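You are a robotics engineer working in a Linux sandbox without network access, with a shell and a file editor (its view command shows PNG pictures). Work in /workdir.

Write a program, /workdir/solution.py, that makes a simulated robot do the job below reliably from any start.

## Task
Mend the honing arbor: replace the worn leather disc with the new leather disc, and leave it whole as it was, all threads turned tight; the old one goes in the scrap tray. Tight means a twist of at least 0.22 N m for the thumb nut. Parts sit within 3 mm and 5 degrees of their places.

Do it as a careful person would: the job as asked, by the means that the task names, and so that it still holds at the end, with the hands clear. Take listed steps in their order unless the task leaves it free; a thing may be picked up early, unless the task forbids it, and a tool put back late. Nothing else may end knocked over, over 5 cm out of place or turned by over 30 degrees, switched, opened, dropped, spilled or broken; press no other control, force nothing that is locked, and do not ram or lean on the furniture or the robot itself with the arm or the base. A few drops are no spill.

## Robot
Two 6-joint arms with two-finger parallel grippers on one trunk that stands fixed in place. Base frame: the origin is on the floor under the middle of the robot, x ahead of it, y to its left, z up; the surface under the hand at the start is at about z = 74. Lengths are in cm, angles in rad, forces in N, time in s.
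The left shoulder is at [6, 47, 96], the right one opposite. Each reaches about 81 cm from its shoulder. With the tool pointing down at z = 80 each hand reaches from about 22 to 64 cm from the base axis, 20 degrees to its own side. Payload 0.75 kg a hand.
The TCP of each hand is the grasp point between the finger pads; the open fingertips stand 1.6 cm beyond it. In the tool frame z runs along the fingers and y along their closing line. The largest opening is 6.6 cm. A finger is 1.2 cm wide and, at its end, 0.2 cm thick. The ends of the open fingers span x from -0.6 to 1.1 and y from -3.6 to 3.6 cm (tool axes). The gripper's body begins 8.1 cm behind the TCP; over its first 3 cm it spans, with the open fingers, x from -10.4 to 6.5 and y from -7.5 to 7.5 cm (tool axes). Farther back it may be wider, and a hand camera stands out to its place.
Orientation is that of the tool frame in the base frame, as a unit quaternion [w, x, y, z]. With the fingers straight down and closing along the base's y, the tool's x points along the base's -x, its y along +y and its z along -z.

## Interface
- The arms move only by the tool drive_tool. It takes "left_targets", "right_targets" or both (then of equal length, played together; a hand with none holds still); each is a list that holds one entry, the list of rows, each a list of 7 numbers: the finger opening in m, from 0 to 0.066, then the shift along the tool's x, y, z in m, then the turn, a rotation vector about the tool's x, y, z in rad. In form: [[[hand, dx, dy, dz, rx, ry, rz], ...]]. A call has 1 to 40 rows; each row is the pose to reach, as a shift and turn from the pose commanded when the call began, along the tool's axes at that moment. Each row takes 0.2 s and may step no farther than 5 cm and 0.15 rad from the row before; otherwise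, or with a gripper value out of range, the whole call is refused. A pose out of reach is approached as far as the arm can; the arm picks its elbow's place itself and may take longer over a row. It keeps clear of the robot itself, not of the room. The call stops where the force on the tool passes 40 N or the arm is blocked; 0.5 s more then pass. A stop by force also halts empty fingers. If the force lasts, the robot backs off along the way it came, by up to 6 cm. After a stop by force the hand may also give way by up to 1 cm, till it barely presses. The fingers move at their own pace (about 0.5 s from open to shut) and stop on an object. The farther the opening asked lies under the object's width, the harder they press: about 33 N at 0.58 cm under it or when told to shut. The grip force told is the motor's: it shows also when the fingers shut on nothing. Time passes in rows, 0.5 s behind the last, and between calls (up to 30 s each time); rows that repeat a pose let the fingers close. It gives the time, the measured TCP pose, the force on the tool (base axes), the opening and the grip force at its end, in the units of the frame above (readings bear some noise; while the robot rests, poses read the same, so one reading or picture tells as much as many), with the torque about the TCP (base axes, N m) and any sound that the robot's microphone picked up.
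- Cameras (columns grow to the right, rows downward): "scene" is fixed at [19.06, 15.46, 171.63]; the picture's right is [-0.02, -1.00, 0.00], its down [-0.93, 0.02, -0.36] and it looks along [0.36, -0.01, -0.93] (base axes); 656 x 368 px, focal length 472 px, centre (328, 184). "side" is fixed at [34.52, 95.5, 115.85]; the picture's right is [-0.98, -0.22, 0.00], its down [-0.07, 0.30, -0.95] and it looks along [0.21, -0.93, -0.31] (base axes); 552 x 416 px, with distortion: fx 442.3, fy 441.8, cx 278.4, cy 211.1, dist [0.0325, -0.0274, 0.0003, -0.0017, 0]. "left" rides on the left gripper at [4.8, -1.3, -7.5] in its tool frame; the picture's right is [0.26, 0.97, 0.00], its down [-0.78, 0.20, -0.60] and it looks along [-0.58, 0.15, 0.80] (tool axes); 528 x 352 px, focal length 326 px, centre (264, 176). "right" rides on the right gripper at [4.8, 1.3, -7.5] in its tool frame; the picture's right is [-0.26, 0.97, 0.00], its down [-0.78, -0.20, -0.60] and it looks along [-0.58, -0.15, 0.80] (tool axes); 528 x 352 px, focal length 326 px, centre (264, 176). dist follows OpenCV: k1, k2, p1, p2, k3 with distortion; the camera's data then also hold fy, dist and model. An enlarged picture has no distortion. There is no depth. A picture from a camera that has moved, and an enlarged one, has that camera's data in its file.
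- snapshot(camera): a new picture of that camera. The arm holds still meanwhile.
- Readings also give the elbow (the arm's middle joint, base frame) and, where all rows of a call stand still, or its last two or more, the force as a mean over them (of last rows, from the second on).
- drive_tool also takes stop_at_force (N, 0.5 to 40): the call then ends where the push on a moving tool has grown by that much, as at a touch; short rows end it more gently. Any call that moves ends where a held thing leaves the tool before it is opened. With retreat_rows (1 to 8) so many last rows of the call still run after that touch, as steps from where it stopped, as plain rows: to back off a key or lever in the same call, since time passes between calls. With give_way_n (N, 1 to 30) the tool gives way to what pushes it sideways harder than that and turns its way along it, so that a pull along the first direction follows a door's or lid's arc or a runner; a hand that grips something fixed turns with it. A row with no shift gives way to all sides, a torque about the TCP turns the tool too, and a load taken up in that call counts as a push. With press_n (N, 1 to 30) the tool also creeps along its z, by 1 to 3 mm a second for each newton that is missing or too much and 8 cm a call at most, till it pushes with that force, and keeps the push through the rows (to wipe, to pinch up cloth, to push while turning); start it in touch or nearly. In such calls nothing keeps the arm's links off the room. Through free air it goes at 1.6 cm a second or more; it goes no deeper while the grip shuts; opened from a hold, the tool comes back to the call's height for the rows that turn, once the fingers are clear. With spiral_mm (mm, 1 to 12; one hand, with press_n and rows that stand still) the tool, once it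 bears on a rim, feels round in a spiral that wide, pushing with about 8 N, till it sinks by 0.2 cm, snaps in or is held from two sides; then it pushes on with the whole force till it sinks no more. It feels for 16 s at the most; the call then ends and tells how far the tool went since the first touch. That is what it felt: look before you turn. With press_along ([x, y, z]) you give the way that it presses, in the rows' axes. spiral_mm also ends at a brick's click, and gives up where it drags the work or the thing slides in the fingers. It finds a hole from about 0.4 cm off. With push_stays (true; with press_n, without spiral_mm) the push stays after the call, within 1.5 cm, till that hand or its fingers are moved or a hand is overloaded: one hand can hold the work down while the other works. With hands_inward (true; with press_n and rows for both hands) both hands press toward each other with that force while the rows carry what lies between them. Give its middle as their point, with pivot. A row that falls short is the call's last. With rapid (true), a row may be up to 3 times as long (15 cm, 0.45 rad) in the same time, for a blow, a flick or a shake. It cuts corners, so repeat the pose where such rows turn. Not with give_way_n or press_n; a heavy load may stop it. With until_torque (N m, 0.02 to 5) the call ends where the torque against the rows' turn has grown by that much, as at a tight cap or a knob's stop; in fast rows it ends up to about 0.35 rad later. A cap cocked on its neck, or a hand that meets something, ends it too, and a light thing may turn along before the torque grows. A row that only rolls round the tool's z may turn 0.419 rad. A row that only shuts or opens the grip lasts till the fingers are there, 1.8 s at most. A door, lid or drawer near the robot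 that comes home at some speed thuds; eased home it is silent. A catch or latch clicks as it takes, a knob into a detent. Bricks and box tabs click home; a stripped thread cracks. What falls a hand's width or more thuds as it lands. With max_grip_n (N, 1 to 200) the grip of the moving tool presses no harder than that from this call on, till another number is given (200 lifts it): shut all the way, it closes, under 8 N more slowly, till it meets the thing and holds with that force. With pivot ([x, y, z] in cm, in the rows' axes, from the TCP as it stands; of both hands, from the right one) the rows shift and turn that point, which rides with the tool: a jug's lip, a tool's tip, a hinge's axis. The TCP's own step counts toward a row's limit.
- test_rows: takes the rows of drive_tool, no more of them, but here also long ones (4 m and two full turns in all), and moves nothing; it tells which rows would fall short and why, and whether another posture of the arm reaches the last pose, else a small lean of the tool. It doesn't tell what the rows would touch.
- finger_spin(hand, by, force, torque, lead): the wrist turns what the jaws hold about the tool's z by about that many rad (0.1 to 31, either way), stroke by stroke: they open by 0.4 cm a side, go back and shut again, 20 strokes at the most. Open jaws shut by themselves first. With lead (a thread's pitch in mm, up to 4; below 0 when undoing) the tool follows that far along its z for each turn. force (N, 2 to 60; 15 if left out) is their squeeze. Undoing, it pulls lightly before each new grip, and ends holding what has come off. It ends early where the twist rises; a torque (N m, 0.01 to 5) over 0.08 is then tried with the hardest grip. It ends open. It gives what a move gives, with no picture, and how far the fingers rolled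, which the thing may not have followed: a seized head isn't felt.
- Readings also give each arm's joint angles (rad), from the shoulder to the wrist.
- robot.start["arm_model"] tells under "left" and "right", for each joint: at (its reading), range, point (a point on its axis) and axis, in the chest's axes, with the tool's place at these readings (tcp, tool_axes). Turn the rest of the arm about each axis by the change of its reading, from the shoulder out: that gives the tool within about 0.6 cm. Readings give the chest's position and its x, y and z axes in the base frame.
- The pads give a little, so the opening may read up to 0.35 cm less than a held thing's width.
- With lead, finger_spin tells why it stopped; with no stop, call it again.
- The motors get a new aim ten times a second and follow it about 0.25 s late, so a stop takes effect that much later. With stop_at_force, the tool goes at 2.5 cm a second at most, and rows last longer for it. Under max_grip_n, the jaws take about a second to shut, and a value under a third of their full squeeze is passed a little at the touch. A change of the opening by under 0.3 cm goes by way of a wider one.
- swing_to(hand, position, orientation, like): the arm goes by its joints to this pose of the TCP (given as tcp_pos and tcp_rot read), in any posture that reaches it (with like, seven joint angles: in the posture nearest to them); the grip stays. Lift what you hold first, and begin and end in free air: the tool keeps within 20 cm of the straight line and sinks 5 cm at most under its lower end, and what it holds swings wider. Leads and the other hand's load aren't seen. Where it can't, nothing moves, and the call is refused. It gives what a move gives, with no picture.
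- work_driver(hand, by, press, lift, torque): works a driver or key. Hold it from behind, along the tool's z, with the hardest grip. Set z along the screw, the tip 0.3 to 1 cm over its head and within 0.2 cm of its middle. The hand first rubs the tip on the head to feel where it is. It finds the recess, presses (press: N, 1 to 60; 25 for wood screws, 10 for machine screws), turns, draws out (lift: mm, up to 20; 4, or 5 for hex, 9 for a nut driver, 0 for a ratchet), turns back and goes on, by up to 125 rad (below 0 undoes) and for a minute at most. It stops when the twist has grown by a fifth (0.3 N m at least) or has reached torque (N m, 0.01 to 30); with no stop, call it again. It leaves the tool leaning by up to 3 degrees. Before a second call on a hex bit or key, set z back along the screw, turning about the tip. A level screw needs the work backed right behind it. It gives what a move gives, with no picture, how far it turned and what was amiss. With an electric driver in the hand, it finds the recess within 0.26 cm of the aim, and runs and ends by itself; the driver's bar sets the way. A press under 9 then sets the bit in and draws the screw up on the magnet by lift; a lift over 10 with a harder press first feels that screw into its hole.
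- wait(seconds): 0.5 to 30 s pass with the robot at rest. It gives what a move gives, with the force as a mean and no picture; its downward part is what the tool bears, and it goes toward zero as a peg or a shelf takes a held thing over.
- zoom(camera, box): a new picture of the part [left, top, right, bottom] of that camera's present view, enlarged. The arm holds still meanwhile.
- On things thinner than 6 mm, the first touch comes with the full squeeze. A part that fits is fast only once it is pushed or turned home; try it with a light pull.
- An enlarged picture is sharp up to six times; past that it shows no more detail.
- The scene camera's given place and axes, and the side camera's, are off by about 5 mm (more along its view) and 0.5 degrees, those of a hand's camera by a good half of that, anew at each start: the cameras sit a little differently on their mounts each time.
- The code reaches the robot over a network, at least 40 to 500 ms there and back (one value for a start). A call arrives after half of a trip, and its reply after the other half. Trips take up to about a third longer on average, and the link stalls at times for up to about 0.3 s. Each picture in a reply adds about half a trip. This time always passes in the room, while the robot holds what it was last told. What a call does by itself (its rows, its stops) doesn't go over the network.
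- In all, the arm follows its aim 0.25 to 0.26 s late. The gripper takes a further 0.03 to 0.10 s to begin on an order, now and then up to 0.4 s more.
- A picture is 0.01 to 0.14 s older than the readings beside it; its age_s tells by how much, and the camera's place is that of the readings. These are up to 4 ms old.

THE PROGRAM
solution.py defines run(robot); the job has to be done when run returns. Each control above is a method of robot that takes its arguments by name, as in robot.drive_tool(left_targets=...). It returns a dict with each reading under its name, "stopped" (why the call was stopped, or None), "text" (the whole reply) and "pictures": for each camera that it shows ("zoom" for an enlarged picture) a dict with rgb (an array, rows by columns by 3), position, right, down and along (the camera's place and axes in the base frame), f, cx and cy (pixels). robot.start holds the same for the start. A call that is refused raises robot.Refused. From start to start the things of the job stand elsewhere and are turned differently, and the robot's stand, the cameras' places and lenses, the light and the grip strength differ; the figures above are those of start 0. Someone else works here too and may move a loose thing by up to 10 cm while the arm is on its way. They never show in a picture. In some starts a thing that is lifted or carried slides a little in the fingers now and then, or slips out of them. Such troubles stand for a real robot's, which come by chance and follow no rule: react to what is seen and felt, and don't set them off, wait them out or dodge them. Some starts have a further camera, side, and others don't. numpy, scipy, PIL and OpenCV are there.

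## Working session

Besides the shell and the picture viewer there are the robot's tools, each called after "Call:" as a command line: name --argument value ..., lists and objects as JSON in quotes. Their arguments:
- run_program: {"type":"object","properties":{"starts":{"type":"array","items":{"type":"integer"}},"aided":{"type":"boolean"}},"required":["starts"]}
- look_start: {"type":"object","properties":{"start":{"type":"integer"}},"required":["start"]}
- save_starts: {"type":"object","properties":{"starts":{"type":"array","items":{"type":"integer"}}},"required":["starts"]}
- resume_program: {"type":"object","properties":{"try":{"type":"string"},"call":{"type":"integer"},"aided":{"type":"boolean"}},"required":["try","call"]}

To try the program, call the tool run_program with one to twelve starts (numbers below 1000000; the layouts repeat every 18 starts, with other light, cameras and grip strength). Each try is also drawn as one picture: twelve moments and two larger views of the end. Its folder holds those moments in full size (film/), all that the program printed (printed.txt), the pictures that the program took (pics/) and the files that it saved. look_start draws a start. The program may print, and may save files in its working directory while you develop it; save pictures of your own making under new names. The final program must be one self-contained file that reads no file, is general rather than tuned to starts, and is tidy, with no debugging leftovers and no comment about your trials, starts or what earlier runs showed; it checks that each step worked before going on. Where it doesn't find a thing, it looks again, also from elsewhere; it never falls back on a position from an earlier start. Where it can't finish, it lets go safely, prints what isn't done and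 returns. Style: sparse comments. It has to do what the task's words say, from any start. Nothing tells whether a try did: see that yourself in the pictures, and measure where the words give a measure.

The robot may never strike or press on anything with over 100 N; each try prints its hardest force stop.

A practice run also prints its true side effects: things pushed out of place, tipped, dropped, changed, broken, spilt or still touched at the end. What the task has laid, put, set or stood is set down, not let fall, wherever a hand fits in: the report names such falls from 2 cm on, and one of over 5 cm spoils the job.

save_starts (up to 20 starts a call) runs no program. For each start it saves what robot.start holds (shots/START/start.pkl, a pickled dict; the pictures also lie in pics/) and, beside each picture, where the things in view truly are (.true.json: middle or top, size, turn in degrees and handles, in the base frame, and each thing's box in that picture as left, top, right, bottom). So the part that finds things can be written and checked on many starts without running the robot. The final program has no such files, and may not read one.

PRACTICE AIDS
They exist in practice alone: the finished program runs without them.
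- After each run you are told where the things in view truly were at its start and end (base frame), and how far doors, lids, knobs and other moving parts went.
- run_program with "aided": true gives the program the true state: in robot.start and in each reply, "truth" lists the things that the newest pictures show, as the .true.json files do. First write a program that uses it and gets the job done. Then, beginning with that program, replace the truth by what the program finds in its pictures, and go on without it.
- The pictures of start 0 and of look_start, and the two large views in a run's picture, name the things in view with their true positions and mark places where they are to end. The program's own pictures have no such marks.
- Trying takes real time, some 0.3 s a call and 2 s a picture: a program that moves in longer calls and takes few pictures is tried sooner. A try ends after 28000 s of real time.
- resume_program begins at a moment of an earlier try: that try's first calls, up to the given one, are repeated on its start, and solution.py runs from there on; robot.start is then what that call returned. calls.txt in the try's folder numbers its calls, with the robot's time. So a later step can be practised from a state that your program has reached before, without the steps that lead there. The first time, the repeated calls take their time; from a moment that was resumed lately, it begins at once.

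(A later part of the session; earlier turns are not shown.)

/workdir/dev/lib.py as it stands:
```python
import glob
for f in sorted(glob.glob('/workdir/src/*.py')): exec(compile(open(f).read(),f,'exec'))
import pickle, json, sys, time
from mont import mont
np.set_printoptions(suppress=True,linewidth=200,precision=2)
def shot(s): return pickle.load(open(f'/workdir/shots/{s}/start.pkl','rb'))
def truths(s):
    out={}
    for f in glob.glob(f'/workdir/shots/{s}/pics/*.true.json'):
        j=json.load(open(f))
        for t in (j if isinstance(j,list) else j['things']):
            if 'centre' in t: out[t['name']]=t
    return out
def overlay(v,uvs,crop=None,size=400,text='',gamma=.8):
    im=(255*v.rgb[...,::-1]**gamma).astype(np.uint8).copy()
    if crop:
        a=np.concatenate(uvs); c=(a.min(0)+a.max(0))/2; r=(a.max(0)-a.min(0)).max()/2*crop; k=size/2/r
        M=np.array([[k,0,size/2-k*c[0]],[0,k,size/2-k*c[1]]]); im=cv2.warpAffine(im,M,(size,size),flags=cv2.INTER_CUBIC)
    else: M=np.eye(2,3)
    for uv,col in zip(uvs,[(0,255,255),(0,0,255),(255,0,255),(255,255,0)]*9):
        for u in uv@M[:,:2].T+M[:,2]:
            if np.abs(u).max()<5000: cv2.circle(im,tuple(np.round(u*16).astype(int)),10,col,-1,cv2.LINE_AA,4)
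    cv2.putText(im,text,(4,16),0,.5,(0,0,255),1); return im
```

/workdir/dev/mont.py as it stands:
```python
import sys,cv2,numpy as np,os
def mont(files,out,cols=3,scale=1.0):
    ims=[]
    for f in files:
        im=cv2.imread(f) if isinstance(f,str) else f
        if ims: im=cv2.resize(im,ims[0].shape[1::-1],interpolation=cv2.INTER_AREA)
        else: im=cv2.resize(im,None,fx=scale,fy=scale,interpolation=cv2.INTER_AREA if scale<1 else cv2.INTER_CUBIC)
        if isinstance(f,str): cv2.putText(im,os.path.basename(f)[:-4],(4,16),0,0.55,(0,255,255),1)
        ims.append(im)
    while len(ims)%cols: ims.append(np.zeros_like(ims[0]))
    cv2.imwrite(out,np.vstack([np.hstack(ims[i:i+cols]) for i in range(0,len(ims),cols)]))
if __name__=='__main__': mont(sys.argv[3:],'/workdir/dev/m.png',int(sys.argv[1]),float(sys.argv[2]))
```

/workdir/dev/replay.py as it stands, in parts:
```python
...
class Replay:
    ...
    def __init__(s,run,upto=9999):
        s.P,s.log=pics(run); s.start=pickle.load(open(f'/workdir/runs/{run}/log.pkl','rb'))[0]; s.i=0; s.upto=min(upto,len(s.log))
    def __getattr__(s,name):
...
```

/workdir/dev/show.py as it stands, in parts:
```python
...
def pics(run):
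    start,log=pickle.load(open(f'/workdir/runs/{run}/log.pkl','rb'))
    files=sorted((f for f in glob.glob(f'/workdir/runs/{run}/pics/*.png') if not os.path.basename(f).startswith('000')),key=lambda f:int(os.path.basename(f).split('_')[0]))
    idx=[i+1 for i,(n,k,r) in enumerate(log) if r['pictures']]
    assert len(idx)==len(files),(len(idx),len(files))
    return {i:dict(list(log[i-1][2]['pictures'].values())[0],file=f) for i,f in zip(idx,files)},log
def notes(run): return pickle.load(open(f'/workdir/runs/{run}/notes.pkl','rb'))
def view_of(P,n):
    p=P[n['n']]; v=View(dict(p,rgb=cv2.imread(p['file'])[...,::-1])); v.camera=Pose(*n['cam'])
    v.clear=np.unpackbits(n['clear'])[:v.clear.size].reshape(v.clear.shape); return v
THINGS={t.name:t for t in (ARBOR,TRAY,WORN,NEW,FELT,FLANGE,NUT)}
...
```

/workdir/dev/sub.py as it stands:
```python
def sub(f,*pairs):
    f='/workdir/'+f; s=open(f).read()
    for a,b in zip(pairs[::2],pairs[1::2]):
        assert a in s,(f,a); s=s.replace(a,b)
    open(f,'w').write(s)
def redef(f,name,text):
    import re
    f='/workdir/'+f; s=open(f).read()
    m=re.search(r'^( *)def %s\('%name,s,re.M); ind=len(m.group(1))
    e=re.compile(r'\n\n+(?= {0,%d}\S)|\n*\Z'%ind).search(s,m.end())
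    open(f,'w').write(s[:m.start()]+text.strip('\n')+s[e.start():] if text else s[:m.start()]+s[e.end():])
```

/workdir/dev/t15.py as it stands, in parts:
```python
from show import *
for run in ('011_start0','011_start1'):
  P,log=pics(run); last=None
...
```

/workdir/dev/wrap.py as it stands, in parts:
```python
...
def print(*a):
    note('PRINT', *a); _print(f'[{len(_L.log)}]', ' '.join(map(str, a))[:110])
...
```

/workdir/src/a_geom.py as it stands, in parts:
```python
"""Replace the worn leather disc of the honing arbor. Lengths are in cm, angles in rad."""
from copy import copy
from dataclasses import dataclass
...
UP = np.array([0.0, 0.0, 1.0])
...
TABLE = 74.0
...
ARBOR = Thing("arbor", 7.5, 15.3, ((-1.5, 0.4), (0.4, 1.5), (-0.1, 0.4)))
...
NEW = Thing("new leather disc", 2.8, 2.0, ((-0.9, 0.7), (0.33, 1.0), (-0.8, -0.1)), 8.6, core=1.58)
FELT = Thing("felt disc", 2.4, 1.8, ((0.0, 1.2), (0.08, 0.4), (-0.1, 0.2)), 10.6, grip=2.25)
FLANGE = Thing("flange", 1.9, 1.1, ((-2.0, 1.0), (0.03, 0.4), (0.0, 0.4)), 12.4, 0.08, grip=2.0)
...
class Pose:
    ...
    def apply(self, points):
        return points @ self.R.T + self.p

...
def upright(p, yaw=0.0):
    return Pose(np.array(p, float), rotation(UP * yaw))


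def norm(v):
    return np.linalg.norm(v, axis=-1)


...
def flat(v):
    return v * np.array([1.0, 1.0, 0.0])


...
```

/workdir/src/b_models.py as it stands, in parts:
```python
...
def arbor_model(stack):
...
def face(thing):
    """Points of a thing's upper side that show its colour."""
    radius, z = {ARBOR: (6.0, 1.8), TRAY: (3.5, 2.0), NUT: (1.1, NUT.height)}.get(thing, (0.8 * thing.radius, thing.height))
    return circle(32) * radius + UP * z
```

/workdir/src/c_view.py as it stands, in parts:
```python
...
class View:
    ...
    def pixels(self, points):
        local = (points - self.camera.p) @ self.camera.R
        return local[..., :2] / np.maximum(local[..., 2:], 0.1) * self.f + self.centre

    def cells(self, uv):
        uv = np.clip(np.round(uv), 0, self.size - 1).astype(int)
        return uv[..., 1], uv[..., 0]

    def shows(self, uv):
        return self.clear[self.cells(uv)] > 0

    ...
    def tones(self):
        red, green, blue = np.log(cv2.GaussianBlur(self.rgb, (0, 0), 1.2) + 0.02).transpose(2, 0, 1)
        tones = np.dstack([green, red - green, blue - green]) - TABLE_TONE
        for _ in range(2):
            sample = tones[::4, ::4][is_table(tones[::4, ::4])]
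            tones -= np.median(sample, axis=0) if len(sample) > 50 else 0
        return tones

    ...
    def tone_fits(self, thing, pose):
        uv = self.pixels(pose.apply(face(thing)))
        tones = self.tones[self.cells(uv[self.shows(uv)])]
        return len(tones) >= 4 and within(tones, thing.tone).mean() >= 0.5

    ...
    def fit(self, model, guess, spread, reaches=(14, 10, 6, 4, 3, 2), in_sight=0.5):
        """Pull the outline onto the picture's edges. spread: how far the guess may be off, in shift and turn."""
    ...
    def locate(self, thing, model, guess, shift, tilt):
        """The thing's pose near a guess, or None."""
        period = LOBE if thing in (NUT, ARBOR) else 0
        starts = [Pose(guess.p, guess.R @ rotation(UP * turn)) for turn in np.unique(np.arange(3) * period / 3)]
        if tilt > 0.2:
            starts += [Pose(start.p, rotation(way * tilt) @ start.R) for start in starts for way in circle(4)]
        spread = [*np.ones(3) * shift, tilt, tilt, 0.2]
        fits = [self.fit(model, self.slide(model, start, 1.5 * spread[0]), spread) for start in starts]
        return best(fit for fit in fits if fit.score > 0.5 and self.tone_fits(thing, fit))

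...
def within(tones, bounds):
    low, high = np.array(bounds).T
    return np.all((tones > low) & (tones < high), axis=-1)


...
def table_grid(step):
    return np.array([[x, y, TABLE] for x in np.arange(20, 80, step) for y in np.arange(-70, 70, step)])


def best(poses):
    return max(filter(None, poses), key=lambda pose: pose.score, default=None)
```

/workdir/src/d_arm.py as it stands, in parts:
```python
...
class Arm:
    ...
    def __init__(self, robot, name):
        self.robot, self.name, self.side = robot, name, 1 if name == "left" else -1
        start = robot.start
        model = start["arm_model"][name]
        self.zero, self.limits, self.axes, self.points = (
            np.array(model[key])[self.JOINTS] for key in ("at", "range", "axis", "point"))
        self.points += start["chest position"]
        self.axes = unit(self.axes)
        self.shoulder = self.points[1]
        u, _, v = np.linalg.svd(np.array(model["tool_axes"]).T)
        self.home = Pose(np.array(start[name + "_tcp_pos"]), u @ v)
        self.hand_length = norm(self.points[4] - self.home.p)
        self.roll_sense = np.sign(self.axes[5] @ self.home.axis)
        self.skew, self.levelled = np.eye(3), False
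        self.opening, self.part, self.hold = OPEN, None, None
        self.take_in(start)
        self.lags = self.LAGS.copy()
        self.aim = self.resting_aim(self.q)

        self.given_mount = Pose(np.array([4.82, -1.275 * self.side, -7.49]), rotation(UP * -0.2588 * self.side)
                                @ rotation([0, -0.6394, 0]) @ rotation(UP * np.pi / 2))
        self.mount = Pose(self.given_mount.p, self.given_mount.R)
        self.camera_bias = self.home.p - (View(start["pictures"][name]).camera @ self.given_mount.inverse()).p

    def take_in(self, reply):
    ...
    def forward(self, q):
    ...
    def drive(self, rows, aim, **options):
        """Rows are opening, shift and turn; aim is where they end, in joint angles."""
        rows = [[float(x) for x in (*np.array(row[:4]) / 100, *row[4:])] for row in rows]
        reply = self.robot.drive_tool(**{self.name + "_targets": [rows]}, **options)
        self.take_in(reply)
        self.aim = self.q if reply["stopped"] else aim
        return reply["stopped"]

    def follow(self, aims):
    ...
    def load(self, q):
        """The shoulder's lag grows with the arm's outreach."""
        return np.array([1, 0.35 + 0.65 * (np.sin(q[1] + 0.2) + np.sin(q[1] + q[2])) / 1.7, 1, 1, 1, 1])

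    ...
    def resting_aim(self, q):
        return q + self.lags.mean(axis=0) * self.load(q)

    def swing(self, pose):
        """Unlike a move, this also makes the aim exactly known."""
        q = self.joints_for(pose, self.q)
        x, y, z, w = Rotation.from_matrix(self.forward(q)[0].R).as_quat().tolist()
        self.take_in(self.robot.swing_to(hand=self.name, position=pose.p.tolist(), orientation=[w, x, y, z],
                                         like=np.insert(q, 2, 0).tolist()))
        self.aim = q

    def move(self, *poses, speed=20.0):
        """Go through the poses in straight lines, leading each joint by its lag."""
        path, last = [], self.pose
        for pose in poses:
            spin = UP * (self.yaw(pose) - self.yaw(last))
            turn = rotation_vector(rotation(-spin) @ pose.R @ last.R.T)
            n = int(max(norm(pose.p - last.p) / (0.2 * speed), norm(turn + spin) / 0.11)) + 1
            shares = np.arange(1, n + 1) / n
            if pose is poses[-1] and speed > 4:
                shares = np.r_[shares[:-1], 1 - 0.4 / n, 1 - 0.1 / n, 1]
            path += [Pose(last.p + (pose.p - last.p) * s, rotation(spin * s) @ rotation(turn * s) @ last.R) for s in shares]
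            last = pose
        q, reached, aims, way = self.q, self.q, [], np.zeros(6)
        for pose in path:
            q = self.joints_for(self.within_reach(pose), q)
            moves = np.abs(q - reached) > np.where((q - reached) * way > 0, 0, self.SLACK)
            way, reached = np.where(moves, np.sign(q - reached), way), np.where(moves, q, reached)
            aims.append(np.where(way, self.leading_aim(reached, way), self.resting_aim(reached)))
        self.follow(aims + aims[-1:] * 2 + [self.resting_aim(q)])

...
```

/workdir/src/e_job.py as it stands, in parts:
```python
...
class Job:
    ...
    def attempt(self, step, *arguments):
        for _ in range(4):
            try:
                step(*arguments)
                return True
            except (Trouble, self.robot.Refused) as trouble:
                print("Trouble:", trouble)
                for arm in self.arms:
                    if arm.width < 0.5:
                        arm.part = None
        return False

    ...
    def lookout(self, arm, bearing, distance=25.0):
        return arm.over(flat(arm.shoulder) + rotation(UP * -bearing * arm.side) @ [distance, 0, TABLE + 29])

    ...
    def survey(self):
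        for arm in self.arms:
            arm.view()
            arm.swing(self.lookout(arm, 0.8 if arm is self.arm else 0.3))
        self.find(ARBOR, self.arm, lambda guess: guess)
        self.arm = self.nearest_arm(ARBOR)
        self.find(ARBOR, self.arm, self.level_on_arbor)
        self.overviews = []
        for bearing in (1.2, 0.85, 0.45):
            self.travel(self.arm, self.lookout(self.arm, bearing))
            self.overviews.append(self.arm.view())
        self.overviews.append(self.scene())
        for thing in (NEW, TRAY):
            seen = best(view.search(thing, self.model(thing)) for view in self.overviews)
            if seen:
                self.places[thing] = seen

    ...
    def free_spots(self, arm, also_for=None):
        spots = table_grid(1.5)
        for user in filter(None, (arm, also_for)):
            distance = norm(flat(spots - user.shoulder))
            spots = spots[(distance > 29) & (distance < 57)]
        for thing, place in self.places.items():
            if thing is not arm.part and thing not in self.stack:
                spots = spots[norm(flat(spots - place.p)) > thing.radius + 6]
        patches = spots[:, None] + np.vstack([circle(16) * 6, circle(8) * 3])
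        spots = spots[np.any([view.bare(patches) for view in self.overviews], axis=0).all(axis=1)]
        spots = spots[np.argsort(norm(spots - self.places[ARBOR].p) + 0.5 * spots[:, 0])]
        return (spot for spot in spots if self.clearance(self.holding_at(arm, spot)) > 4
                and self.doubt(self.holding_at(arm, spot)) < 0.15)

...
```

```bash
cd /workdir && grep -v -e move -e nudge runs/011_start1/notes.txt | cut -c1-220 | awk 'NR>150' | head -120
```

```text
[244 463s] grip 0.000 4.630
[246 465s] locate felt disc [25.96 20.14 77.19] tilt [1.5 -1.6] s 0.86 mid [25.98 20.11 78.09] | true [25.3, 19.3, 78.3] y-71 t1
[248 469s] locate felt disc [38.37 7.22 90.52] tilt [2.8 -1.7] s 0.94 mid [38.42 7.19 91.42] | true [37.6, 6.5, 91.6] y-61 t2
[248 469s] locate arbor None | true [43.4, 12.3, 81.5] y-61 t0
[249 469s] locate felt disc [38.37 7.2 90.54] tilt [2.9 -1.6] s 0.95 mid [38.42 7.18 91.44] | true [37.7, 6.5, 91.6] y-61 t2
[249 469s] search arbor None | true [43.4, 12.3, 81.5] y-61 t0
[250 469s] search arbor [43.36 12.2 73.8 ] tilt [0.2 -0.9] s 0.80 mid [43.41 11.96 88.69] | true [43.4, 12.3, 81.5] y-61 t0
[252 473s] locate felt disc [37.9 6.41 91.06] tilt [2. -0.9] s 0.89 mid [37.94 6.4 91.96] | true [37.1, 5.7, 92.1] y-63 t1
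[252 473s] locate arbor None | true [43.4, 12.3, 81.5] y-61 t0
[254 477s] locate felt disc [24.74 30.94 101.32] tilt [3. -0.3] s 0.89 mid [24.79 30.94 102.22] | true [23.9, 30.0, 102.4] y-60 t1
[254 477s] search arbor None | true [43.4, 12.3, 81.5] y-61 t0
[256 480s] locate felt disc [30.19 41.97 101.21] tilt [3. 0.9] s 0.92 mid [30.24 41.98 102.11] | true [29.9, 41.3, 102.3] y-31 t1
[256 480s] search arbor None | true [43.4, 12.3, 81.5] y-61 t0
[257 480s] search arbor [43.39 12.25 73.62] tilt [0.1 -0.4] s 0.98 mid [43.42 12.14 88.52] | true [43.4, 12.3, 81.5] y-61 t0
[259 485s] locate felt disc [37.82 6.8 90.13] tilt [4.1 -1.6] s 0.87 mid [37.89 6.77 91.02] | true [37.1, 6.1, 91.2] y-62 t2
[259 485s] locate arbor [44.28 12.9 73.99] tilt [0.3 -0.8] s 0.97 mid [44.36 12.71 88.89] | true [43.4, 12.3, 81.5] y-61 t0
[261 488s] locate felt disc [38.86 6.95 90.62] tilt [3.9 -1.5] s 0.87 mid [38.92 6.93 91.51] | true [38.2, 6.3, 91.6] y-62 t2
[261 488s] locate arbor None | true [43.4, 12.3, 81.5] y-61 t0
[263 491s] locate felt disc [19.3 20.53 101.23] tilt [3.7 -1.7] s 0.91 mid [19.36 20.5 102.13] | true [18.1, 19.6, 102.3] y-83 t1
[263 491s] search arbor None | true [43.4, 12.3, 81.5] y-61 t0
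[265 495s] locate felt disc [45.65 34.63 100.8 ] tilt [3.7 0.1] s 0.91 mid [45.7 34.63 101.69] | true [45.4, 34.1, 101.8] y-37 t1
[265 495s] search arbor None | true [43.4, 12.3, 81.5] y-61 t0
[267 499s] locate felt disc [33.82 11.88 100.21] tilt [3.7 -2.1] s 0.84 mid [33.88 11.84 101.11] | true [33.0, 11.1, 101.3] y-72 t2
[267 499s] search arbor None | true [43.4, 12.3, 81.5] y-61 t0
[269 502s] locate felt disc [46.91 18.93 100.3 ] tilt [4.2 -0.8] s 0.87 mid [46.98 18.92 101.19] | true [46.4, 18.4, 101.3] y-55 t2
[269 502s] search arbor None | true [43.4, 12.3, 81.5] y-61 t0
[271 506s] locate felt disc [34.24 55.59 101.96] tilt [0.7 1.3] s 0.91 mid [34.25 55.61 102.86] | true [34.3, 55.5, 103.0] y-3 t1
[271 506s] search arbor None | true [43.4, 12.3, 81.5] y-61 t0
[272 506s] search arbor [43.38 12.22 73.68] tilt [0.1 -0.5] s 0.99 mid [43.41 12.1 88.58] | true [43.4, 12.3, 81.5] y-61 t0
[274 512s] locate felt disc [37.79 6.57 90.21] tilt [3.7 -1.5] s 0.88 mid [37.85 6.55 91.1 ] | true [37.1, 5.9, 91.3] y-62 t2
[274 512s] locate arbor None | true [43.4, 12.3, 81.5] y-61 t0
[276 516s] locate felt disc [17.93 38.55 101.5 ] tilt [3. -0.2] s 0.90 mid [17.98 38.54 102.4 ] | true [17.0, 37.5, 102.6] y-55 t1
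[276 516s] search arbor [43.72 12.49 73.56] tilt [-0.4 0.3] s 0.83 mid [43.6 12.57 88.46] | true [43.4, 12.3, 81.5] y-61 t0
[278 521s] locate felt disc [38.05 6.85 89.98] tilt [4. -1.7] s 0.88 mid [38.11 6.83 90.88] | true [37.4, 6.1, 91.1] y-62 t2
[278 521s] locate arbor None | true [43.4, 12.3, 81.5] y-61 t0
[278 521s] PRINT Trouble: the arbor is not to be found
[278 521s] == put_on felt disc
[280 523s] locate felt disc [38.46 7.1 91.17] tilt [3.4 -1.1] s 0.87 mid [38.51 7.08 92.07] | true [37.7, 6.4, 92.2] y-62 t1
[280 523s] locate arbor None | true [43.4, 12.3, 81.5] y-61 t0
[281 523s] locate felt disc [38.45 7.1 91.17] tilt [3.5 -1.2] s 0.90 mid [38.51 7.08 92.07] | true [37.7, 6.4, 92.2] y-62 t1
[281 523s] search arbor None | true [43.4, 12.3, 81.5] y-61 t0
[282 523s] search arbor [43.38 12.21 73.77] tilt [0. -0.9] s 0.92 mid [43.39 11.98 88.67] | true [43.4, 12.3, 81.5] y-61 t0
[284 527s] locate felt disc [37.8 6.5 91.14] tilt [3.2 -0.9] s 0.84 mid [37.85 6.49 92.04] | true [37.1, 5.8, 92.2] y-62 t1
[284 527s] locate arbor None | true [43.4, 12.3, 81.5] y-61 t0
[286 531s] locate felt disc [24.66 30.95 101.54] tilt [3.2 -0.6] s 0.91 mid [24.71 30.94 102.44] | true [23.8, 30.0, 102.6] y-60 t1
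[286 531s] search arbor None | true [43.4, 12.3, 81.5] y-61 t0
[288 534s] locate felt disc [29.92 41.97 101.33] tilt [3.6 0.6] s 0.92 mid [29.97 41.98 102.23] | true [29.7, 41.3, 102.4] y-31 t1
[288 534s] search arbor None | true [43.4, 12.3, 81.5] y-61 t0
[289 534s] search arbor [43.38 12.25 73.63] tilt [0.1 -0.4] s 0.99 mid [43.42 12.14 88.53] | true [43.4, 12.3, 81.5] y-61 t0
[291 539s] locate felt disc [37.7 6.69 90.06] tilt [3.8 -1.8] s 0.90 mid [37.76 6.66 90.96] | true [37.0, 6.0, 91.1] y-62 t2
[291 539s] locate arbor None | true [43.4, 12.3, 81.5] y-61 t0
[293 543s] locate felt disc [19.28 20.58 101.33] tilt [3.7 -1.7] s 0.90 mid [19.34 20.55 102.23] | true [18.0, 19.7, 102.4] y-82 t1
[293 543s] search arbor None | true [43.4, 12.3, 81.5] y-61 t0
[295 547s] locate felt disc [45.74 34.71 100.74] tilt [3.9 0.1] s 0.91 mid [45.8 34.72 101.64] | true [45.5, 34.2, 101.8] y-37 t1
[295 547s] search arbor None | true [43.4, 12.3, 81.5] y-61 t0
[297 550s] locate felt disc [33.64 12.15 100.28] tilt [3.9 -2.4] s 0.87 mid [33.7 12.11 101.18] | true [32.8, 11.4, 101.3] y-71 t2
[297 550s] search arbor None | true [43.4, 12.3, 81.5] y-61 t0
[299 554s] locate felt disc [46.87 18.95 100.58] tilt [3.9 -0.8] s 0.84 mid [46.93 18.94 101.48] | true [46.4, 18.4, 101.6] y-55 t2
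[299 554s] search arbor None | true [43.4, 12.3, 81.5] y-61 t0
[301 558s] locate felt disc [34.24 55.69 101.91] tilt [0.5 0.8] s 0.93 mid [34.25 55.7 102.81] | true [34.3, 55.6, 103.0] y-2 t1
[301 558s] search arbor None | true [43.4, 12.3, 81.5] y-61 t0
[302 558s] search arbor [43.39 12.26 73.6 ] tilt [0.1 -0.4] s 0.99 mid [43.42 12.16 88.5 ] | true [43.4, 12.3, 81.5] y-61 t0
[304 563s] locate felt disc [37.74 6.79 90.09] tilt [3.4 -1.8] s 0.92 mid [37.8 6.76 90.99] | true [37.0, 6.1, 91.2] y-62 t2
[304 563s] locate arbor [44.27 12.89 73.98] tilt [0.3 -0.7] s 0.99 mid [44.36 12.69 88.88] | true [43.4, 12.3, 81.5] y-61 t0
[306 566s] locate felt disc [38.76 7. 90.45] tilt [4.1 -1.9] s 0.90 mid [38.83 6.97 91.35] | true [38.1, 6.3, 91.5] y-61 t2
[306 566s] locate arbor None | true [43.4, 12.3, 81.5] y-61 t0
[308 570s] locate felt disc [17.73 38.69 101.51] tilt [3.1 -0.4] s 0.87 mid [17.78 38.68 102.41] | true [16.9, 37.6, 102.6] y-54 t1
[308 570s] search arbor [43.71 12.49 73.55] tilt [-0.5 0.3] s 0.83 mid [43.59 12.56 88.45] | true [43.4, 12.3, 81.5] y-61 t0
[310 574s] locate felt disc [38.11 6.87 89.98] tilt [3.7 -1.7] s 0.86 mid [38.17 6.84 90.88] | true [37.4, 6.1, 91.0] y-61 t2
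[310 574s] locate arbor None | true [43.4, 12.3, 81.5] y-61 t0
[310 574s] PRINT Trouble: the arbor is not to be found
[310 574s] == put_on felt disc
[312 577s] locate felt disc [38.51 7.17 91.27] tilt [3. -1.] s 0.86 mid [38.56 7.16 92.17] | true [37.8, 6.5, 92.4] y-61 t1
[312 577s] locate arbor None | true [43.4, 12.3, 81.5] y-61 t0
[313 577s] locate felt disc [38.52 7.17 91.28] tilt [2.7 -0.9] s 0.91 mid [38.56 7.16 92.18] | true [37.8, 6.5, 92.4] y-61 t1
[313 577s] search arbor None | true [43.4, 12.3, 81.5] y-61 t0
[314 577s] search arbor [43.38 12.2 73.76] tilt [0.1 -0.7] s 0.94 mid [43.41 12.03 88.66] | true [43.4, 12.3, 81.5] y-61 t0
[316 581s] locate felt disc [37.82 6.69 90.33] tilt [3.1 -1.6] s 0.92 mid [37.87 6.66 91.23] | true [37.1, 6.0, 91.4] y-62 t2
[316 581s] locate arbor None | true [43.4, 12.3, 81.5] y-61 t0
[318 585s] locate felt disc [24.68 30.99 101.47] tilt [3.2 -0.7] s 0.91 mid [24.73 30.97 102.37] | true [23.8, 30.0, 102.6] y-59 t1
[318 585s] search arbor None | true [43.4, 12.3, 81.5] y-61 t0
[320 588s] locate felt disc [29.96 41.98 101.34] tilt [3.7 0.6] s 0.92 mid [30.02 41.99 102.24] | true [29.7, 41.3, 102.4] y-31 t1
[320 588s] search arbor None | true [43.4, 12.3, 81.5] y-61 t0
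[321 588s] search arbor [43.39 12.24 73.63] tilt [0.1 -0.4] s 0.99 mid [43.42 12.14 88.53] | true [43.4, 12.3, 81.5] y-61 t0
[323 593s] locate felt disc [37.79 6.73 90.12] tilt [4. -1.9] s 0.88 mid [37.85 6.7 91.02] | true [37.1, 6.0, 91.2] y-62 t2
[323 593s] locate arbor None | true [43.4, 12.3, 81.5] y-61 t0
[325 597s] locate felt disc [19.33 20.51 101.22] tilt [3.2 -1.6] s 0.85 mid [19.38 20.49 102.12] | true [18.1, 19.6, 102.3] y-82 t1
[325 597s] search arbor None | true [43.4, 12.3, 81.5] y-61 t0
[327 601s] locate felt disc [45.65 34.72 100.73] tilt [4. -0.] s 0.91 mid [45.71 34.72 101.63] | true [45.4, 34.2, 101.7] y-36 t2
[327 601s] search arbor None | true [43.4, 12.3, 81.5] y-61 t0
[329 604s] locate felt disc [33.65 12.08 100.29] tilt [4. -2.1] s 0.87 mid [33.71 12.05 101.19] | true [32.8, 11.3, 101.4] y-71 t2
[329 604s] search arbor None | true [43.4, 12.3, 81.5] y-61 t0
[331 608s] locate felt disc [46.89 19.07 100.35] tilt [4.8 -1.6] s 0.91 mid [46.96 19.04 101.25] | true [46.4, 18.5, 101.3] y-54 t2
[331 608s] search arbor None | true [43.4, 12.3, 81.5] y-61 t0
[333 612s] locate felt disc [34.24 55.8 101.96] tilt [1.4 1.2] s 0.90 mid [34.26 55.82 102.86] | true [34.3, 55.7, 103.0] y-2 t1
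[333 612s] search arbor None | true [43.4, 12.3, 81.5] y-61 t0
[334 612s] search arbor [43.38 12.26 73.62] tilt [0.1 -0.4] s 0.99 mid [43.42 12.14 88.52] | true [43.4, 12.3, 81.5] y-61 t0
[336 617s] locate felt disc [37.66 6.74 90.22] tilt [3.8 -1.7] s 0.86 mid [37.72 6.72 91.12] | true [36.9, 6.0, 91.3] y-62 t2
[336 617s] locate arbor None | true [43.4, 12.3, 81.5] y-61 t0
[338 622s] locate felt disc [17.81 38.69 101.59] tilt [3.1 -0.5] s 0.89 mid [17.86 38.68 102.49] | true [16.9, 37.6, 102.7] y-54 t1
[338 622s] search arbor [43.69 12.5 73.55] tilt [-0.5 0.3] s 0.84 mid [43.57 12.59 88.45] | true [43.4, 12.3, 81.5] y-61 t0
[340 626s] locate felt disc [38.12 6.96 90.13] tilt [4.3 -2. ] s 0.87 mid [38.19 6.93 91.02] | true [37.4, 6.3, 91.2] y-61 t2
[340 626s] locate arbor None | true [43.4, 12.3, 81.5] y-61 t0
[340 626s] PRINT Trouble: the arbor is not to be found
[340 626s] == put_on felt disc
[342 629s] locate felt disc [38.43 7.19 91.27] tilt [3.5 -1.3] s 0.88 mid [38.48 7.17 92.17] | true [37.7, 6.5, 92.3] y-61 t1
[342 629s] locate arbor None | true [43.4, 12.3, 81.5] y-61 t0
[343 629s] locate felt disc [38.42 7.2 91.26] tilt [3.5 -1.3] s 0.86 mid [38.48 7.18 92.16] | true [37.7, 6.5, 92.3] y-61 t1
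[343 629s] search arbor None | true [43.4, 12.3, 81.5] y-61 t0
[344 629s] search arbor [43.38 12.24 73.72] tilt [0.1 -0.8] s 0.94 mid [43.41 12.03 88.62] | true [43.4, 12.3, 81.5] y-61 t0
[346 632s] locate felt disc [37.66 6.8 90.06] tilt [4.4 -2.1] s 0.87 mid [37.73 6.76 90.95] | true [37.0, 6.1, 91.1] y-62 t2
[346 632s] locate arbor [44.28 12.88 74.01] tilt [0.3 -0.8] s 0.97 mid [44.35 12.68 88.9 ] | true [43.4, 12.3, 81.5] y-61 t0
[348 635s] locate felt disc [38.71 6.96 91.32] tilt [3.6 -1.5] s 0.88 mid [38.77 6.94 92.22] | true [38.0, 6.3, 92.3] y-61 t2
[348 635s] locate arbor None | true [43.4, 12.3, 81.5] y-61 t0
[350 639s] locate felt disc [24.6 31.15 101.59] tilt [3.3 -1. ] s 0.92 mid [24.65 31.14 102.49] | true [23.8, 30.2, 102.7] y-59 t1
[350 639s] search arbor None | true [43.4, 12.3, 81.5] y-61 t0
[352 642s] locate felt disc [29.89 42.04 101.21] tilt [4. 0.4] s 0.91 mid [29.95 42.05 102.1 ] | true [29.6, 41.3, 102.3] y-31 t1
[352 642s] search arbor None | true [43.4, 12.3, 81.5] y-61 t0
[353 642s] search arbor [43.39 12.27 73.6 ] tilt [0.2 -0.4] s 0.99 mid [43.43 12.16 88.5 ] | true [43.4, 12.3, 81.5] y-61 t0
[355 647s] locate felt disc [37.7 6.73 90.11] tilt [4.2 -2. ] s 0.90 mid [37.77 6.7 91.01] | true [37.0, 6.0, 91.1] y-62 t2
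```

```bash
cd /workdir && grep -v -e move -e nudge runs/011_start1/notes.txt | cut -c1-170 | awk 'NR>78 && NR<146' | grep -v "locate new leather"
```

```text
[98 205s] == put_on new leather disc
[98 205s] == pick_up left new leather disc
[98 205s] grasp [0. 0.]
[100 211s] grasp [0. 0.]
[111 232s] trim [-0.35 0.57 0.39]
[113 233s] grip 0.000 5.580
[115 236s] == park left
[117 241s] == set_down left
[119 246s] grip 6.600 6.580
[121 248s] == pick_up left new leather disc
[121 248s] grasp [0. 0.]
[132 271s] trim [-0.09 0.25 0.16]
[134 273s] grip 0.000 5.500
[138 280s] locate arbor [44.34 12.94 73.94] tilt [0.2 -0.6] s 0.74 mid [44.38 12.78 88.84] | true [43.4, 12.3, 81.5] y-61 t0
[138 280s] == thread_on
[147 298s] trim [-0.26 0.38 -0.36]
[148 298s] hover [-0.2 0.32 0.15] [-0.09 -0.03 2.33] tilt [1.3 2.1] s 0.99 | true [43.2, 12.6, 90.0] y-74 t1 [43.4, 12.3, 81.5] y-61 t0
[149 300s] dip [-0.19 0.33 0.16]
[150 302s] dip [-0.17 0.32 0.15]
[159 318s] trim [-0.07 0.19 0.02]
[160 318s] hover [0.15 0.13 0.54] [-0.09 -0.03 2.31] tilt [2. 2.2] s 1.00 | true [43.5, 12.4, 90.4] y-75 t1 [43.4, 12.3, 81.5] y-61 t0
[161 320s] dip [0.1 0.19 0.15]
[162 322s] dip [0.11 0.2 0.15]
[171 338s] trim [-0.11 0.15 0.21]
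[172 338s] hover [0.02 0.26 0.71] [-0.1 -0.03 2.3 ] tilt [2. 2.2] s 0.99 | true [43.4, 12.5, 90.5] y-75 t1 [43.4, 12.3, 81.5] y-61 t0
[173 340s] dip [0.01 0.34 0.17]
[174 342s] dip [0. 0.34 0.14]
[183 358s] trim [-0.09 0.18 -0.09]
[184 358s] hover [-0.09 0.27 0.45] [-0.13 -0.01 2.26] tilt [2.5 1.5] s 0.99 | true [43.3, 12.6, 90.3] y-76 t1 [43.4, 12.3, 81.5] y-61 t0
[185 361s] dip [-0.13 0.3 0.16]
[186 363s] dip [-0.1 0.3 0.15]
[195 378s] trim [-0.13 0.23 0.04]
[196 378s] hover [-0.26 0.18 0.56] [-0.13 -0.02 2.24] tilt [2.8 1.7] s 0.99 | true [43.1, 12.5, 90.4] y-76 t1 [43.4, 12.3, 81.5] y-61 t0
[197 380s] dip [-0.31 0.22 0.15]
[198 382s] dip [-0.36 0.32 -0. ]
[207 398s] trim [-0.12 0.26 0.2 ]
[208 398s] hover [-0.04 -0.06 0.8 ] [-0.29 -0.02 2.13] tilt [11.7 2.5] s 0.99 | true [43.2, 12.4, 90.6] y-79 t10 [43.4, 12.3, 81.5] y-61 t0
[216 412s] trim [-0.12 0.2 0.01]
[217 412s] hover [-0.16 0.02 0.51] [-0.29 -0.02 2.13] tilt [11.7 2.5] s 0.99 | true [43.1, 12.5, 90.3] y-79 t10 [43.4, 12.3, 81.5] y-61 t0
[218 415s] dip [-0.22 0.12 0.1 ]
[219 417s] dip [-0.2 0.11 0.09]
[228 433s] trim [-0.11 0.2 0.03]
[229 433s] hover [0.03 -0.01 0.54] [-0.31 -0.02 2.13] tilt [12.5 2.6] s 1.00 | true [43.3, 12.4, 90.3] y-79 t11 [43.4, 12.3, 81.5] y-61 t0
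[230 435s] dip [-0.05 0. -0.35]
[231 439s] seat [0.06 -0.06 0.26]
[232 440s] grip 6.600 6.580
[234 443s] locate arbor [44.28 12.87 74.03] tilt [0.1 -0.5] s 0.99 mid [44.29 12.75 88.93] | true [43.4, 12.3, 81.5] y-61 t0
[234 443s] == put_on felt disc
```

```bash
cd /workdir && grep -e move -e nudge -e trim runs/011_start1/notes.txt | cut -c1-150 | awk -F'[][ ]' '$2>20 && $2<160' | head -100
```

```text
[21 36s] move l [43.9 12.9 89.8] err [-0.03 0. 0.04] lean 0
[21 36s] trim [-0.03 -0. 0.04]
[24 44s] trim [0.04 -0.08 0.02]
[27 53s] trim [0.03 -0.03 -0.12]
[30 62s] trim [0.05 -0.06 -0.09]
[34 74s] nudge [-5.1 0. 0. ] got [-0.7 -0.7 5. -2.3 -3.5] lags [-43. -5. -2. 2. -3. 4.]
[35 75s] nudge [-7.3 0. 0. ] got [0.2 -9.3 0.4 0. -2.4] lags [-41. -5. -2. 2. -3. 4.]
[35 75s] trim [0.07 -0.03 0.08]
[38 85s] trim [0.05 -0.07 0.16]
[42 96s] nudge [0. 3.5 7.3] got [-0.4 -0.1 0.2 2.6 7.2] lags [-41. -5. -2. 3. -3. 4.]
[42 96s] trim [0.02 0.02 0.14]
[45 105s] trim [0.02 0.04 0.07]
[48 111s] nudge [-19.7 -0. -0. ] got [-0.4 -11. 2. 1.9 -5.5] lags [-41. -5. -2. 3. -3. 4.]
[49 113s] move l [44. 12.8 92.7] err [-0.11 0.1 -0.33] lean 1
[51 118s] move l [29.1 12.4 81. ] err [-0.03 -0.04 0.08] lean 1
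[53 121s] move l [29.1 12.4 75.5] err [0.17 -0.36 0.89] lean 1
[55 125s] move l [27.9 14. 81.3] err [-0. 0.11 -0.09] lean 1
[57 129s] move l [38.8 6.8 93.5] err [0.09 0.02 0.17] lean 0
[59 132s] move l [43.6 13.3 92.6] err [0.03 0.03 -0.2 ] lean 0
[61 135s] move l [44.1 12.8 88.3] err [-0.04 0.05 -0. ] lean 0
[61 135s] trim [-0.04 0.05 -0. ]
[63 139s] move l [44. 12.8 92.3] err [-0.09 -0.01 -0.51] lean 0
[65 143s] move l [32.1 4.9 80.9] err [-0.13 -0.03 0.01] lean 1
[67 146s] move l [32.1 4.9 75.4] err [-0.02 -0.07 0.46] lean 1
[69 150s] move l [30.9 6.9 80.8] err [0.07 0.05 -0.19] lean 1
[71 154s] move l [38.8 6.8 93.4] err [-0.19 0.11 -0.01] lean 0
[73 157s] move l [43.6 13.2 92.7] err [0.02 0.07 -0.25] lean 0
[75 160s] move l [44.1 12.7 86.7] err [-0.03 -0.03 -0.02] lean 0
[75 160s] trim [-0.03 -0.04 -0.02]
[77 165s] move l [44. 12.7 92.5] err [0. 0.14 -0.36] lean 0
[79 170s] move l [26.1 19.8 81.2] err [-0.06 -0.19 0.16] lean 2
[81 173s] move l [26. 19.8 75.7] err [0.1 -0.12 0.49] lean 3
[83 177s] move l [24.7 21.7 81.1] err [0.04 -0. 0.03] lean 4
[85 181s] move l [38.8 6.8 93.3] err [-0.18 0.09 -0.07] lean 0
[87 184s] move l [43.5 13.3 92.4] err [-0.12 0.07 -0.19] lean 0
[89 188s] move l [44.1 12.8 84.8] err [-0.08 0.01 0. ] lean 0
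[89 188s] trim [-0.08 0. 0. ]
[91 194s] move l [44. 12.8 92.6] err [0. 0.06 -0.39] lean 0
[93 198s] move l [24.6 1.9 81.2] err [-0.24 -0.03 0.02] lean 0
[95 201s] move l [24.6 1.8 75.7] err [-0.04 0.04 0.86] lean 0
[97 205s] move l [23.8 4.2 81.5] err [-0.06 0.52 -0.4 ] lean 1
[99 211s] move l [52.6 40.8 81.6] err [-0.18 0.53 0.44] lean 1
[101 214s] move l [51.8 40.7 82.2] err [-0.11 0.46 0.22] lean 1
[103 217s] move l [54.3 40.3 77.2] err [-0.25 0.55 0.46] lean 1
[104 219s] move l [54.3 40.3 77.2] err [-0.26 0.63 0.43] lean 2
[105 221s] move l [54.3 40.2 77.2] err [-0.3 0.64 0.44] lean 3
[106 223s] move l [54.3 40.2 77.2] err [-0.34 0.69 0.46] lean 4
[107 224s] move l [54.3 40.2 77.2] err [-0.25 0.59 0.47] lean 5
[108 226s] move l [54.3 40.2 77.2] err [-0.29 0.63 0.56] lean 6
[109 228s] move l [54.4 40.1 77.2] err [-0.33 0.57 0.43] lean 7
[110 230s] move l [54.4 40.1 77.2] err [-0.33 0.61 0.52] lean 8
[111 232s] move l [54.4 40.1 77.1] err [-0.34 0.55 0.38] lean 9
[111 232s] trim [-0.35 0.57 0.39]
[114 236s] move l [54.1 40.6 80.5] err [-0.32 0.49 0.1 ] lean 10
[116 241s] move l [30.2 29. 81.4] err [-0.2 0.44 0.32] lean 11
[118 244s] move l [30.2 29. 75.9] err [-0.09 0.42 0.8 ] lean 11
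[120 248s] move l [28.1 30.7 81.9] err [-0.23 0.39 0.34] lean 11
[122 251s] move l [28.5 30.7 81.5] err [-0.13 0.39 0.38] lean 0
[124 255s] move l [30.1 29.1 76.2] err [-0.18 0.54 0.4 ] lean 1
[125 257s] move l [30.1 29.1 76.2] err [-0.22 0.49 0.38] lean 2
[126 259s] nudge [10.4 14.7 -34.5] got [0.1 0.1 -0.3 -4. -9.2] lags [-41. -0. -2. 8. -8. 4.]
[127 261s] nudge [10.6 18.5 -24.8] got [-0.2 -0.4 -0.9 4. -2.2] lags [-41. 5. -2. 8. -9. 4.]
[128 263s] nudge [11.6 15.2 -21.2] got [0.1 4.3 0.4 7. -1.9] lags [-41. 9. -2. 8. -9. 4.]
[129 265s] nudge [7.1 8.2 -20. ] got [-0.7 2.4 -0.5 -3.5 -5.5] lags [-41. 10. -2. 8. -9. 4.]
[130 267s] nudge [0. 15.2 -9.4] got [-0.3 -0.2 0.4 -0.1 0.3] lags [-41. 10. -2. 8. -9. 4.]
[131 269s] nudge [0. 15.6 -10.4] got [0.1 -1.2 -0. 0. 3.3] lags [-41. 10. -2. 8. -9. 4.]
[132 271s] nudge [6. 13.7 -17.9] got [-0.2 1.6 0.3 5.9 -3.3] lags [-41. 10. -2. 8. -9. 4.]
[132 271s] trim [-0.09 0.25 0.16]
[135 275s] move l [30. 29.4 79.4] err [-0.16 0.39 0.24] lean 2
[137 280s] move l [38.7 6.8 93.4] err [-0.2 0.41 -0.97] lean 2
[139 284s] move l [43.9 12.9 91.8] err [-0.07 0.15 -0.46] lean 3
[140 285s] nudge [-7.4 3.5 -9.4] got [-0. -1.9 3.3 -0. -3.7] lags [-45. 10. -2. 8. -9. 4.]
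[141 287s] nudge [-7.4 3.5 -9.2] got [-1.1 -0.5 -0.1 -0.7 0.1] lags [-49. 10. -2. 8. -9. 4.]
[142 289s] nudge [-7. 6.7 -9.3] got [-0.1 -0.9 2.7 0.9 -0.3] lags [-53. 10. -2. 8. -9. 4.]
[143 291s] nudge [-7.6 6. -11.8] got [0.2 -1. -8. 0.1 1.5] lags [-55. 10. -2. 8. -9. 4.]
[144 292s] nudge [0. 5.2 -5.2] got [-0.4 -1.1 1.4 3.8 1.9] lags [-55. 10. -2. 8. -9. 4.]
[145 294s] nudge [0. 2.4 -8.6] got [0.9 0.7 5.4 -1.7 3.1] lags [-55. 10. -2. 8. -9. 4.]
[146 296s] nudge [-5.5 2.3 -17. ] got [-0. -7.5 -4. -0.8 -3.7] lags [-54. 10. -2. 8. -9. 4.]
[147 298s] nudge [4.4 3.3 -9.2] got [0.4 12.6 -0.8 -1.8 9.7] lags [-54. 5. -2. 8. -9. 4.]
[147 298s] trim [-0.26 0.38 -0.36]
[149 300s] nudge [15. 0. 0.] got [-0.1 2.1 -4. -0.1 4.1] lags [-54. 5. -2. 8. -9. 4.]
[150 302s] nudge [23.2 0. 0. ] got [0.2 0.1 0.5 -0.9 -1.7] lags [-54. 5. -2. 8. -9. 4.]
[151 304s] nudge [-11.9 -0. -0. ] got [-0.3 -11.4 8.8 -0.1 -12. ] lags [-54. 5. -2. 8. -9. 4.]
[152 306s] nudge [0. -0.3 -18.9] got [0.1 0.5 -0.6 0. -8.8] lags [-54. 5. -2. 8. -9. 4.]
[153 308s] nudge [0. -0.7 -9.4] got [-0.2 -0.6 0.2 -11.1 0.5] lags [-54. 5. 2. 8. -9. 4.]
[154 309s] nudge [0. 10.8 -10.1] got [0.2 -0.6 3.1 7.1 -5.6] lags [-54. 5. 2. 8. -9. 4.]
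[155 311s] nudge [0. 3.1 -8. ] got [-0.5 0.3 -3.1 -0.2 3.8] lags [-54. 5. 2. 8. -9. 4.]
[156 313s] nudge [0. 4.7 -8.3] got [-0.1 -0.3 0.4 -0. -1.5] lags [-54. 5. 2. 8. -9. 4.]
[157 314s] nudge [0. 5. -7.2] got [0.2 -0.2 3.2 0.1 -1.7] lags [-54. 5. 2. 8. -9. 4.]
[158 316s] nudge [0. 4. -9.1] got [0.4 0.3 -5.2 0.2 -0.3] lags [-54. 5. 2. 8. -9. 4.]
[159 318s] nudge [0. 3.6 -2.8] got [-0.1 0.6 -0.2 -0. 5.5] lags [-54. 5. 2. 8. -9. 4.]
[159 318s] trim [-0.07 0.19 0.02]
```

```bash
cd /workdir/dev && cat > t20.py <<'E'
from lib import *
start,log=pickle.load(open('/workdir/runs/011_start1/log.pkl','rb'))
for i in (95,97,99):
    n,k,r=log[i-1]; print(i,n,len(k['left_targets'][0]),np.array(k['left_targets'][0][-1])); print(r['text'][:900]); print()
import collections,re
c=collections.Counter()
for run in ('011_start0','011_start1'):
  start,log=pickle.load(open(f'/workdir/runs/{run}/log.pkl','rb'))
  for i,(n,k,r) in enumerate(log):
    for l in r['text'].split('\n'):
        if not re.match(r'(left_|right_|time|chest|truth)',l): c[re.sub(r'[-\d.]+','#',l)[:200]]+=1
for k,v in c.most_common(20): print(v,k)
E
python3 t20.py
```

```text
95 drive_tool 11 [ 0.   -0.   -0.    0.05 -0.    0.   -0.  ]
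time: 200.8
left_tcp_pos: [24.52, 1.89, 76.57]
left_tcp_rot: [-0.004, 0.557, 0.83, 0.032]
left_wrist_force: [0.0, -1.4, 1.1]
left_moment: [0.12, 0.08, 0.04]
left_gripper_width: 5.44
left_gripper_force: 31.0
left_joint angles: [1.201, 0.759, 0.0, 1.419, -0.058, 1.007, 0.049]
left_elbow: [14.55, 23.79, 113.74]
left hand out of reach, approached as far as the arm can: row 8 (row 8: the arm would meet the robot's body; short by 0.8 cm and 0.0 rad)
right_tcp_pos: [29.8, -39.68, 102.65]
right_tcp_rot: [-0.007, -0.15, 0.989, -0.003]
right_wrist_force: [0.0, -0.3, -0.7]
right_moment: [-0.01, 0.01, 0.0]
right_gripper_width: 6.59
right_gripper_force: 0.1
right_joint angles: [0.3, -0.346, 0.0, 2.039, -0.003, 1.464, -0.002]
right_elbow: [1.85, -48.6, 126.46]
left joints allow a turn about the tool's z of: [0.0, -2.967]
chest position: [0.01, -0.02, 96.0]
chest axes: [[1.0, 0.0, 0.0], [0.0, 1.0, 0.0]

97 drive_tool 10 [ 0.07  0.03  0.   -0.06 -0.   -0.   -0.  ]
time: 204.9
left_tcp_pos: [23.74, 4.76, 81.09]
left_tcp_rot: [-0.009, 0.552, 0.833, 0.042]
left_wrist_force: [0.0, 1.0, -0.7]
left_moment: [-0.08, -0.02, 0.05]
left_gripper_width: 6.6
left_gripper_force: 0.0
left_joint angles: [1.199, 0.602, 0.0, 1.545, -0.066, 1.058, 0.063]
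left_elbow: [13.81, 26.48, 117.19]
right_tcp_pos: [29.8, -39.68, 102.65]
right_tcp_rot: [-0.007, -0.15, 0.989, -0.003]
right_wrist_force: [-0.1, -0.6, -0.6]
right_moment: [0.02, -0.04, 0.01]
right_gripper_width: 6.59
right_gripper_force: 0.0
right_joint angles: [0.3, -0.346, 0.0, 2.039, -0.003, 1.464, -0.002]
right_elbow: [1.85, -48.6, 126.46]
left joints allow a turn about the tool's z of: [2.967, -2.967]
chest position: [0.01, -0.02, 96.0]
chest axes: [[1.0, 0.0, 0.0], [0.0, 1.0, 0.0], [0.0, 0.0, 1.0]]

99 drive_tool 25 [ 0.07  0.23  0.41  0.02  0.02  0.04 -1.04]
time: 211.2
left_tcp_pos: [52.39, 41.33, 81.99]
left_tcp_rot: [-0.016, 0.065, 0.997, 0.032]
left_wrist_force: [-1.3, -0.6, 0.3]
left_moment: [-0.02, -0.1, -0.01]
left_gripper_width: 6.6
left_gripper_force: 0.1
left_joint angles: [0.147, 0.599, 0.0, 1.517, -0.07, 1.066, 0.051]
left_elbow: [27.52, 44.03, 117.43]
right_tcp_pos: [29.8, -39.68, 102.65]
right_tcp_rot: [-0.007, -0.15, 0.989, -0.003]
right_wrist_force: [0.2, -0.2, 0.0]
right_moment: [0.03, 0.03, -0.01]
right_gripper_width: 6.59
right_gripper_force: 0.1
right_joint angles: [0.3, -0.346, 0.0, 2.039, -0.003, 1.464, -0.002]
right_elbow: [1.85, -48.6, 126.46]
left joints allow a turn about the tool's z of: [2.967, -2.967]
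chest position: [0.01, -0.02, 96.0]
chest axes: [[1.0, 0.0, 0.0], [0.0, 1.0, 0.0], [0.0, 0.0, 1.0]]

387 left joints allow a turn about the tool's z of: [#, #]
219 taken
2 right joints allow a turn about the tool's z of: [#, #]
1 heard: thud
1 stopped in row # (left hand): the held thing left the tool; the commanded pose is now the measured one
1 left hand out of reach, approached as far as the arm can: row # (row #: the arm would meet the robot's body; short by # cm and # rad)
```

```bash
cd /workdir/dev && cat > t21.py <<'E'
from show import *
for run in ('011_start0','011_start1'):
    P,_=pics(run); k=0
    for n in notes(run):
        if n['thing']=='arbor' and n['kind']=='locate':
            if not n['ok']:
                k+=1
                if k>4: continue
            v=view_of(P,n); st=[THINGS[s] for s in n['stack']]
            tf=v.tone_fits; v.tone_fits=lambda *a:True
            r=v.locate(ARBOR,arbor_model(st),Pose(*n['guess'][:2]),*n['guess'][2:])
            if r is None: print(run,n['n'],'none'); continue
            uv=v.pixels(r.apply(face(ARBOR))); t=v.tones[v.cells(uv[v.shows(uv)])]
            print(run,n['n'],n['ok'],len(st),round(r.score,2),len(t),round(within(t,ARBOR.tone).mean(),2))
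E
python3 t21.py
```

```text
011_start0 7 True 4 0.97 32 0.78
011_start0 9 True 4 0.96 32 0.78
011_start0 18 True 4 0.87 21 0.62
011_start0 20 True 4 0.88 19 0.58
011_start0 59 True 3 0.91 21 0.62
011_start0 61 True 3 0.87 20 0.6
011_start0 73 True 2 0.88 22 0.68
011_start0 75 True 2 0.72 19 0.58
011_start0 88 True 1 0.96 21 0.67
011_start0 90 True 1 0.83 19 0.58
011_start0 109 True 0 0.88 10 0.9
011_start0 121 True 1 0.93 21 0.62
011_start0 130 False 1 0.92 12 0.42
011_start0 139 False 1 0.93 12 0.33
011_start0 147 False 1 0.92 12 0.42
011_start0 154 False 1 0.93 12 0.33
011_start1 7 True 4 0.96 32 0.78
011_start1 9 True 4 0.96 32 0.78
011_start1 18 True 4 0.93 20 0.65
011_start1 20 True 4 0.85 18 0.56
011_start1 58 True 3 0.94 21 0.62
011_start1 60 True 3 0.88 19 0.58
011_start1 72 True 2 0.92 20 0.65
011_start1 74 True 2 0.83 19 0.58
011_start1 86 True 1 0.87 21 0.67
011_start1 88 True 1 0.86 18 0.61
011_start1 138 True 0 0.74 12 0.83
011_start1 234 True 1 0.99 20 0.7
011_start1 248 False 1 0.99 11 0.45
011_start1 252 False 1 0.98 12 0.33
011_start1 259 True 1 0.98 11 0.45
011_start1 261 False 1 0.99 12 0.42
011_start1 274 False 1 0.99 12 0.5
011_start1 304 True 1 0.99 12 0.5
011_start1 346 True 1 0.98 11 0.45
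```

```bash
cd /workdir/dev && cat > e30.py <<'E'
from sub import *
sub('src/a_geom.py','10.6, grip=2.25)','10.6, 0.25, grip=2.25)')
sub('src/c_view.py','''        return best(fit for fit in fits if fit.score > 0.5 and self.tone_fits(thing, fit))''',
'''        return best(fit for fit in fits if fit.score > 0.5 and (thing is ARBOR or self.tone_fits(thing, fit)))''')
sub('src/d_arm.py','''        self.aim = self.resting_aim(self.q)

''','''        self.aim, self.astray = self.resting_aim(self.q), True

''','''        self.aim = self.q if reply["stopped"] else aim
''','''        self.aim = self.q if reply["stopped"] else aim
        self.astray |= "out of reach" in reply["text"]
''','''        path, last = [], self.pose
''','''        if self.astray:
            self.reset_aim()
        path, last = [], self.pose
''')
redef('src/d_arm.py','swing','''
    def reset_aim(self):
        """Rows count from the commanded pose, which only a swing makes exactly known."""
        aim = self.resting_aim(self.q)
        pose = self.forward(aim)[0]
        x, y, z, w = Rotation.from_matrix(pose.R).as_quat().tolist()
        with suppress(self.robot.Refused):
            self.take_in(self.robot.swing_to(hand=self.name, position=pose.p.tolist(), orientation=[w, x, y, z],
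                                             like=np.insert(aim, 2, 0).tolist()))
            self.aim, self.astray = aim, False
''')
sub('src/a_geom.py','from copy import copy','from contextlib import suppress\nfrom copy import copy')
sub('src/e_job.py','arm.swing(self.lookout(arm, 0.8 if arm is self.arm else 0.3))','arm.move(self.lookout(arm, 0.8 if arm is self.arm else 0.3))',
'''        spots = table_grid(1.5)
''','''        spots = table_grid(1.5)
        spots = spots[(spots[:, 0] > 25) & (norm(flat(spots)) > 30)]
''',' + 0.5 * spots[:, 0])]',' + 0.5 * np.abs(spots[:, 0] - 34))]',
'''                    if arm.width < 0.5:
                        arm.part = None
''','''                    if arm.part and arm.width < 0.5:
                        self.places[arm.part], arm.part = upright(flat(arm.position) + UP * TABLE), None
''')
E
python3 e30.py; cd ..; grep -n "swing" runs/011_start0/calls.txt | head -3; python3 - <<'E'
import pickle
start,log=pickle.load(open('/workdir/runs/011_start0/log.pkl','rb'))
for n,k,r in log[:5]: print(n,k if n!='drive_tool' else '',r['time'])
print(start['right_joint angles'],start['left_joint angles'])
E
nproc
```

```text
2:2 1.8 s swing_to
4:4 4.8 s swing_to
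2Traceback (most recent call last):
  File "<stdin>", line 3, in <module>
KeyError: 'time'
```

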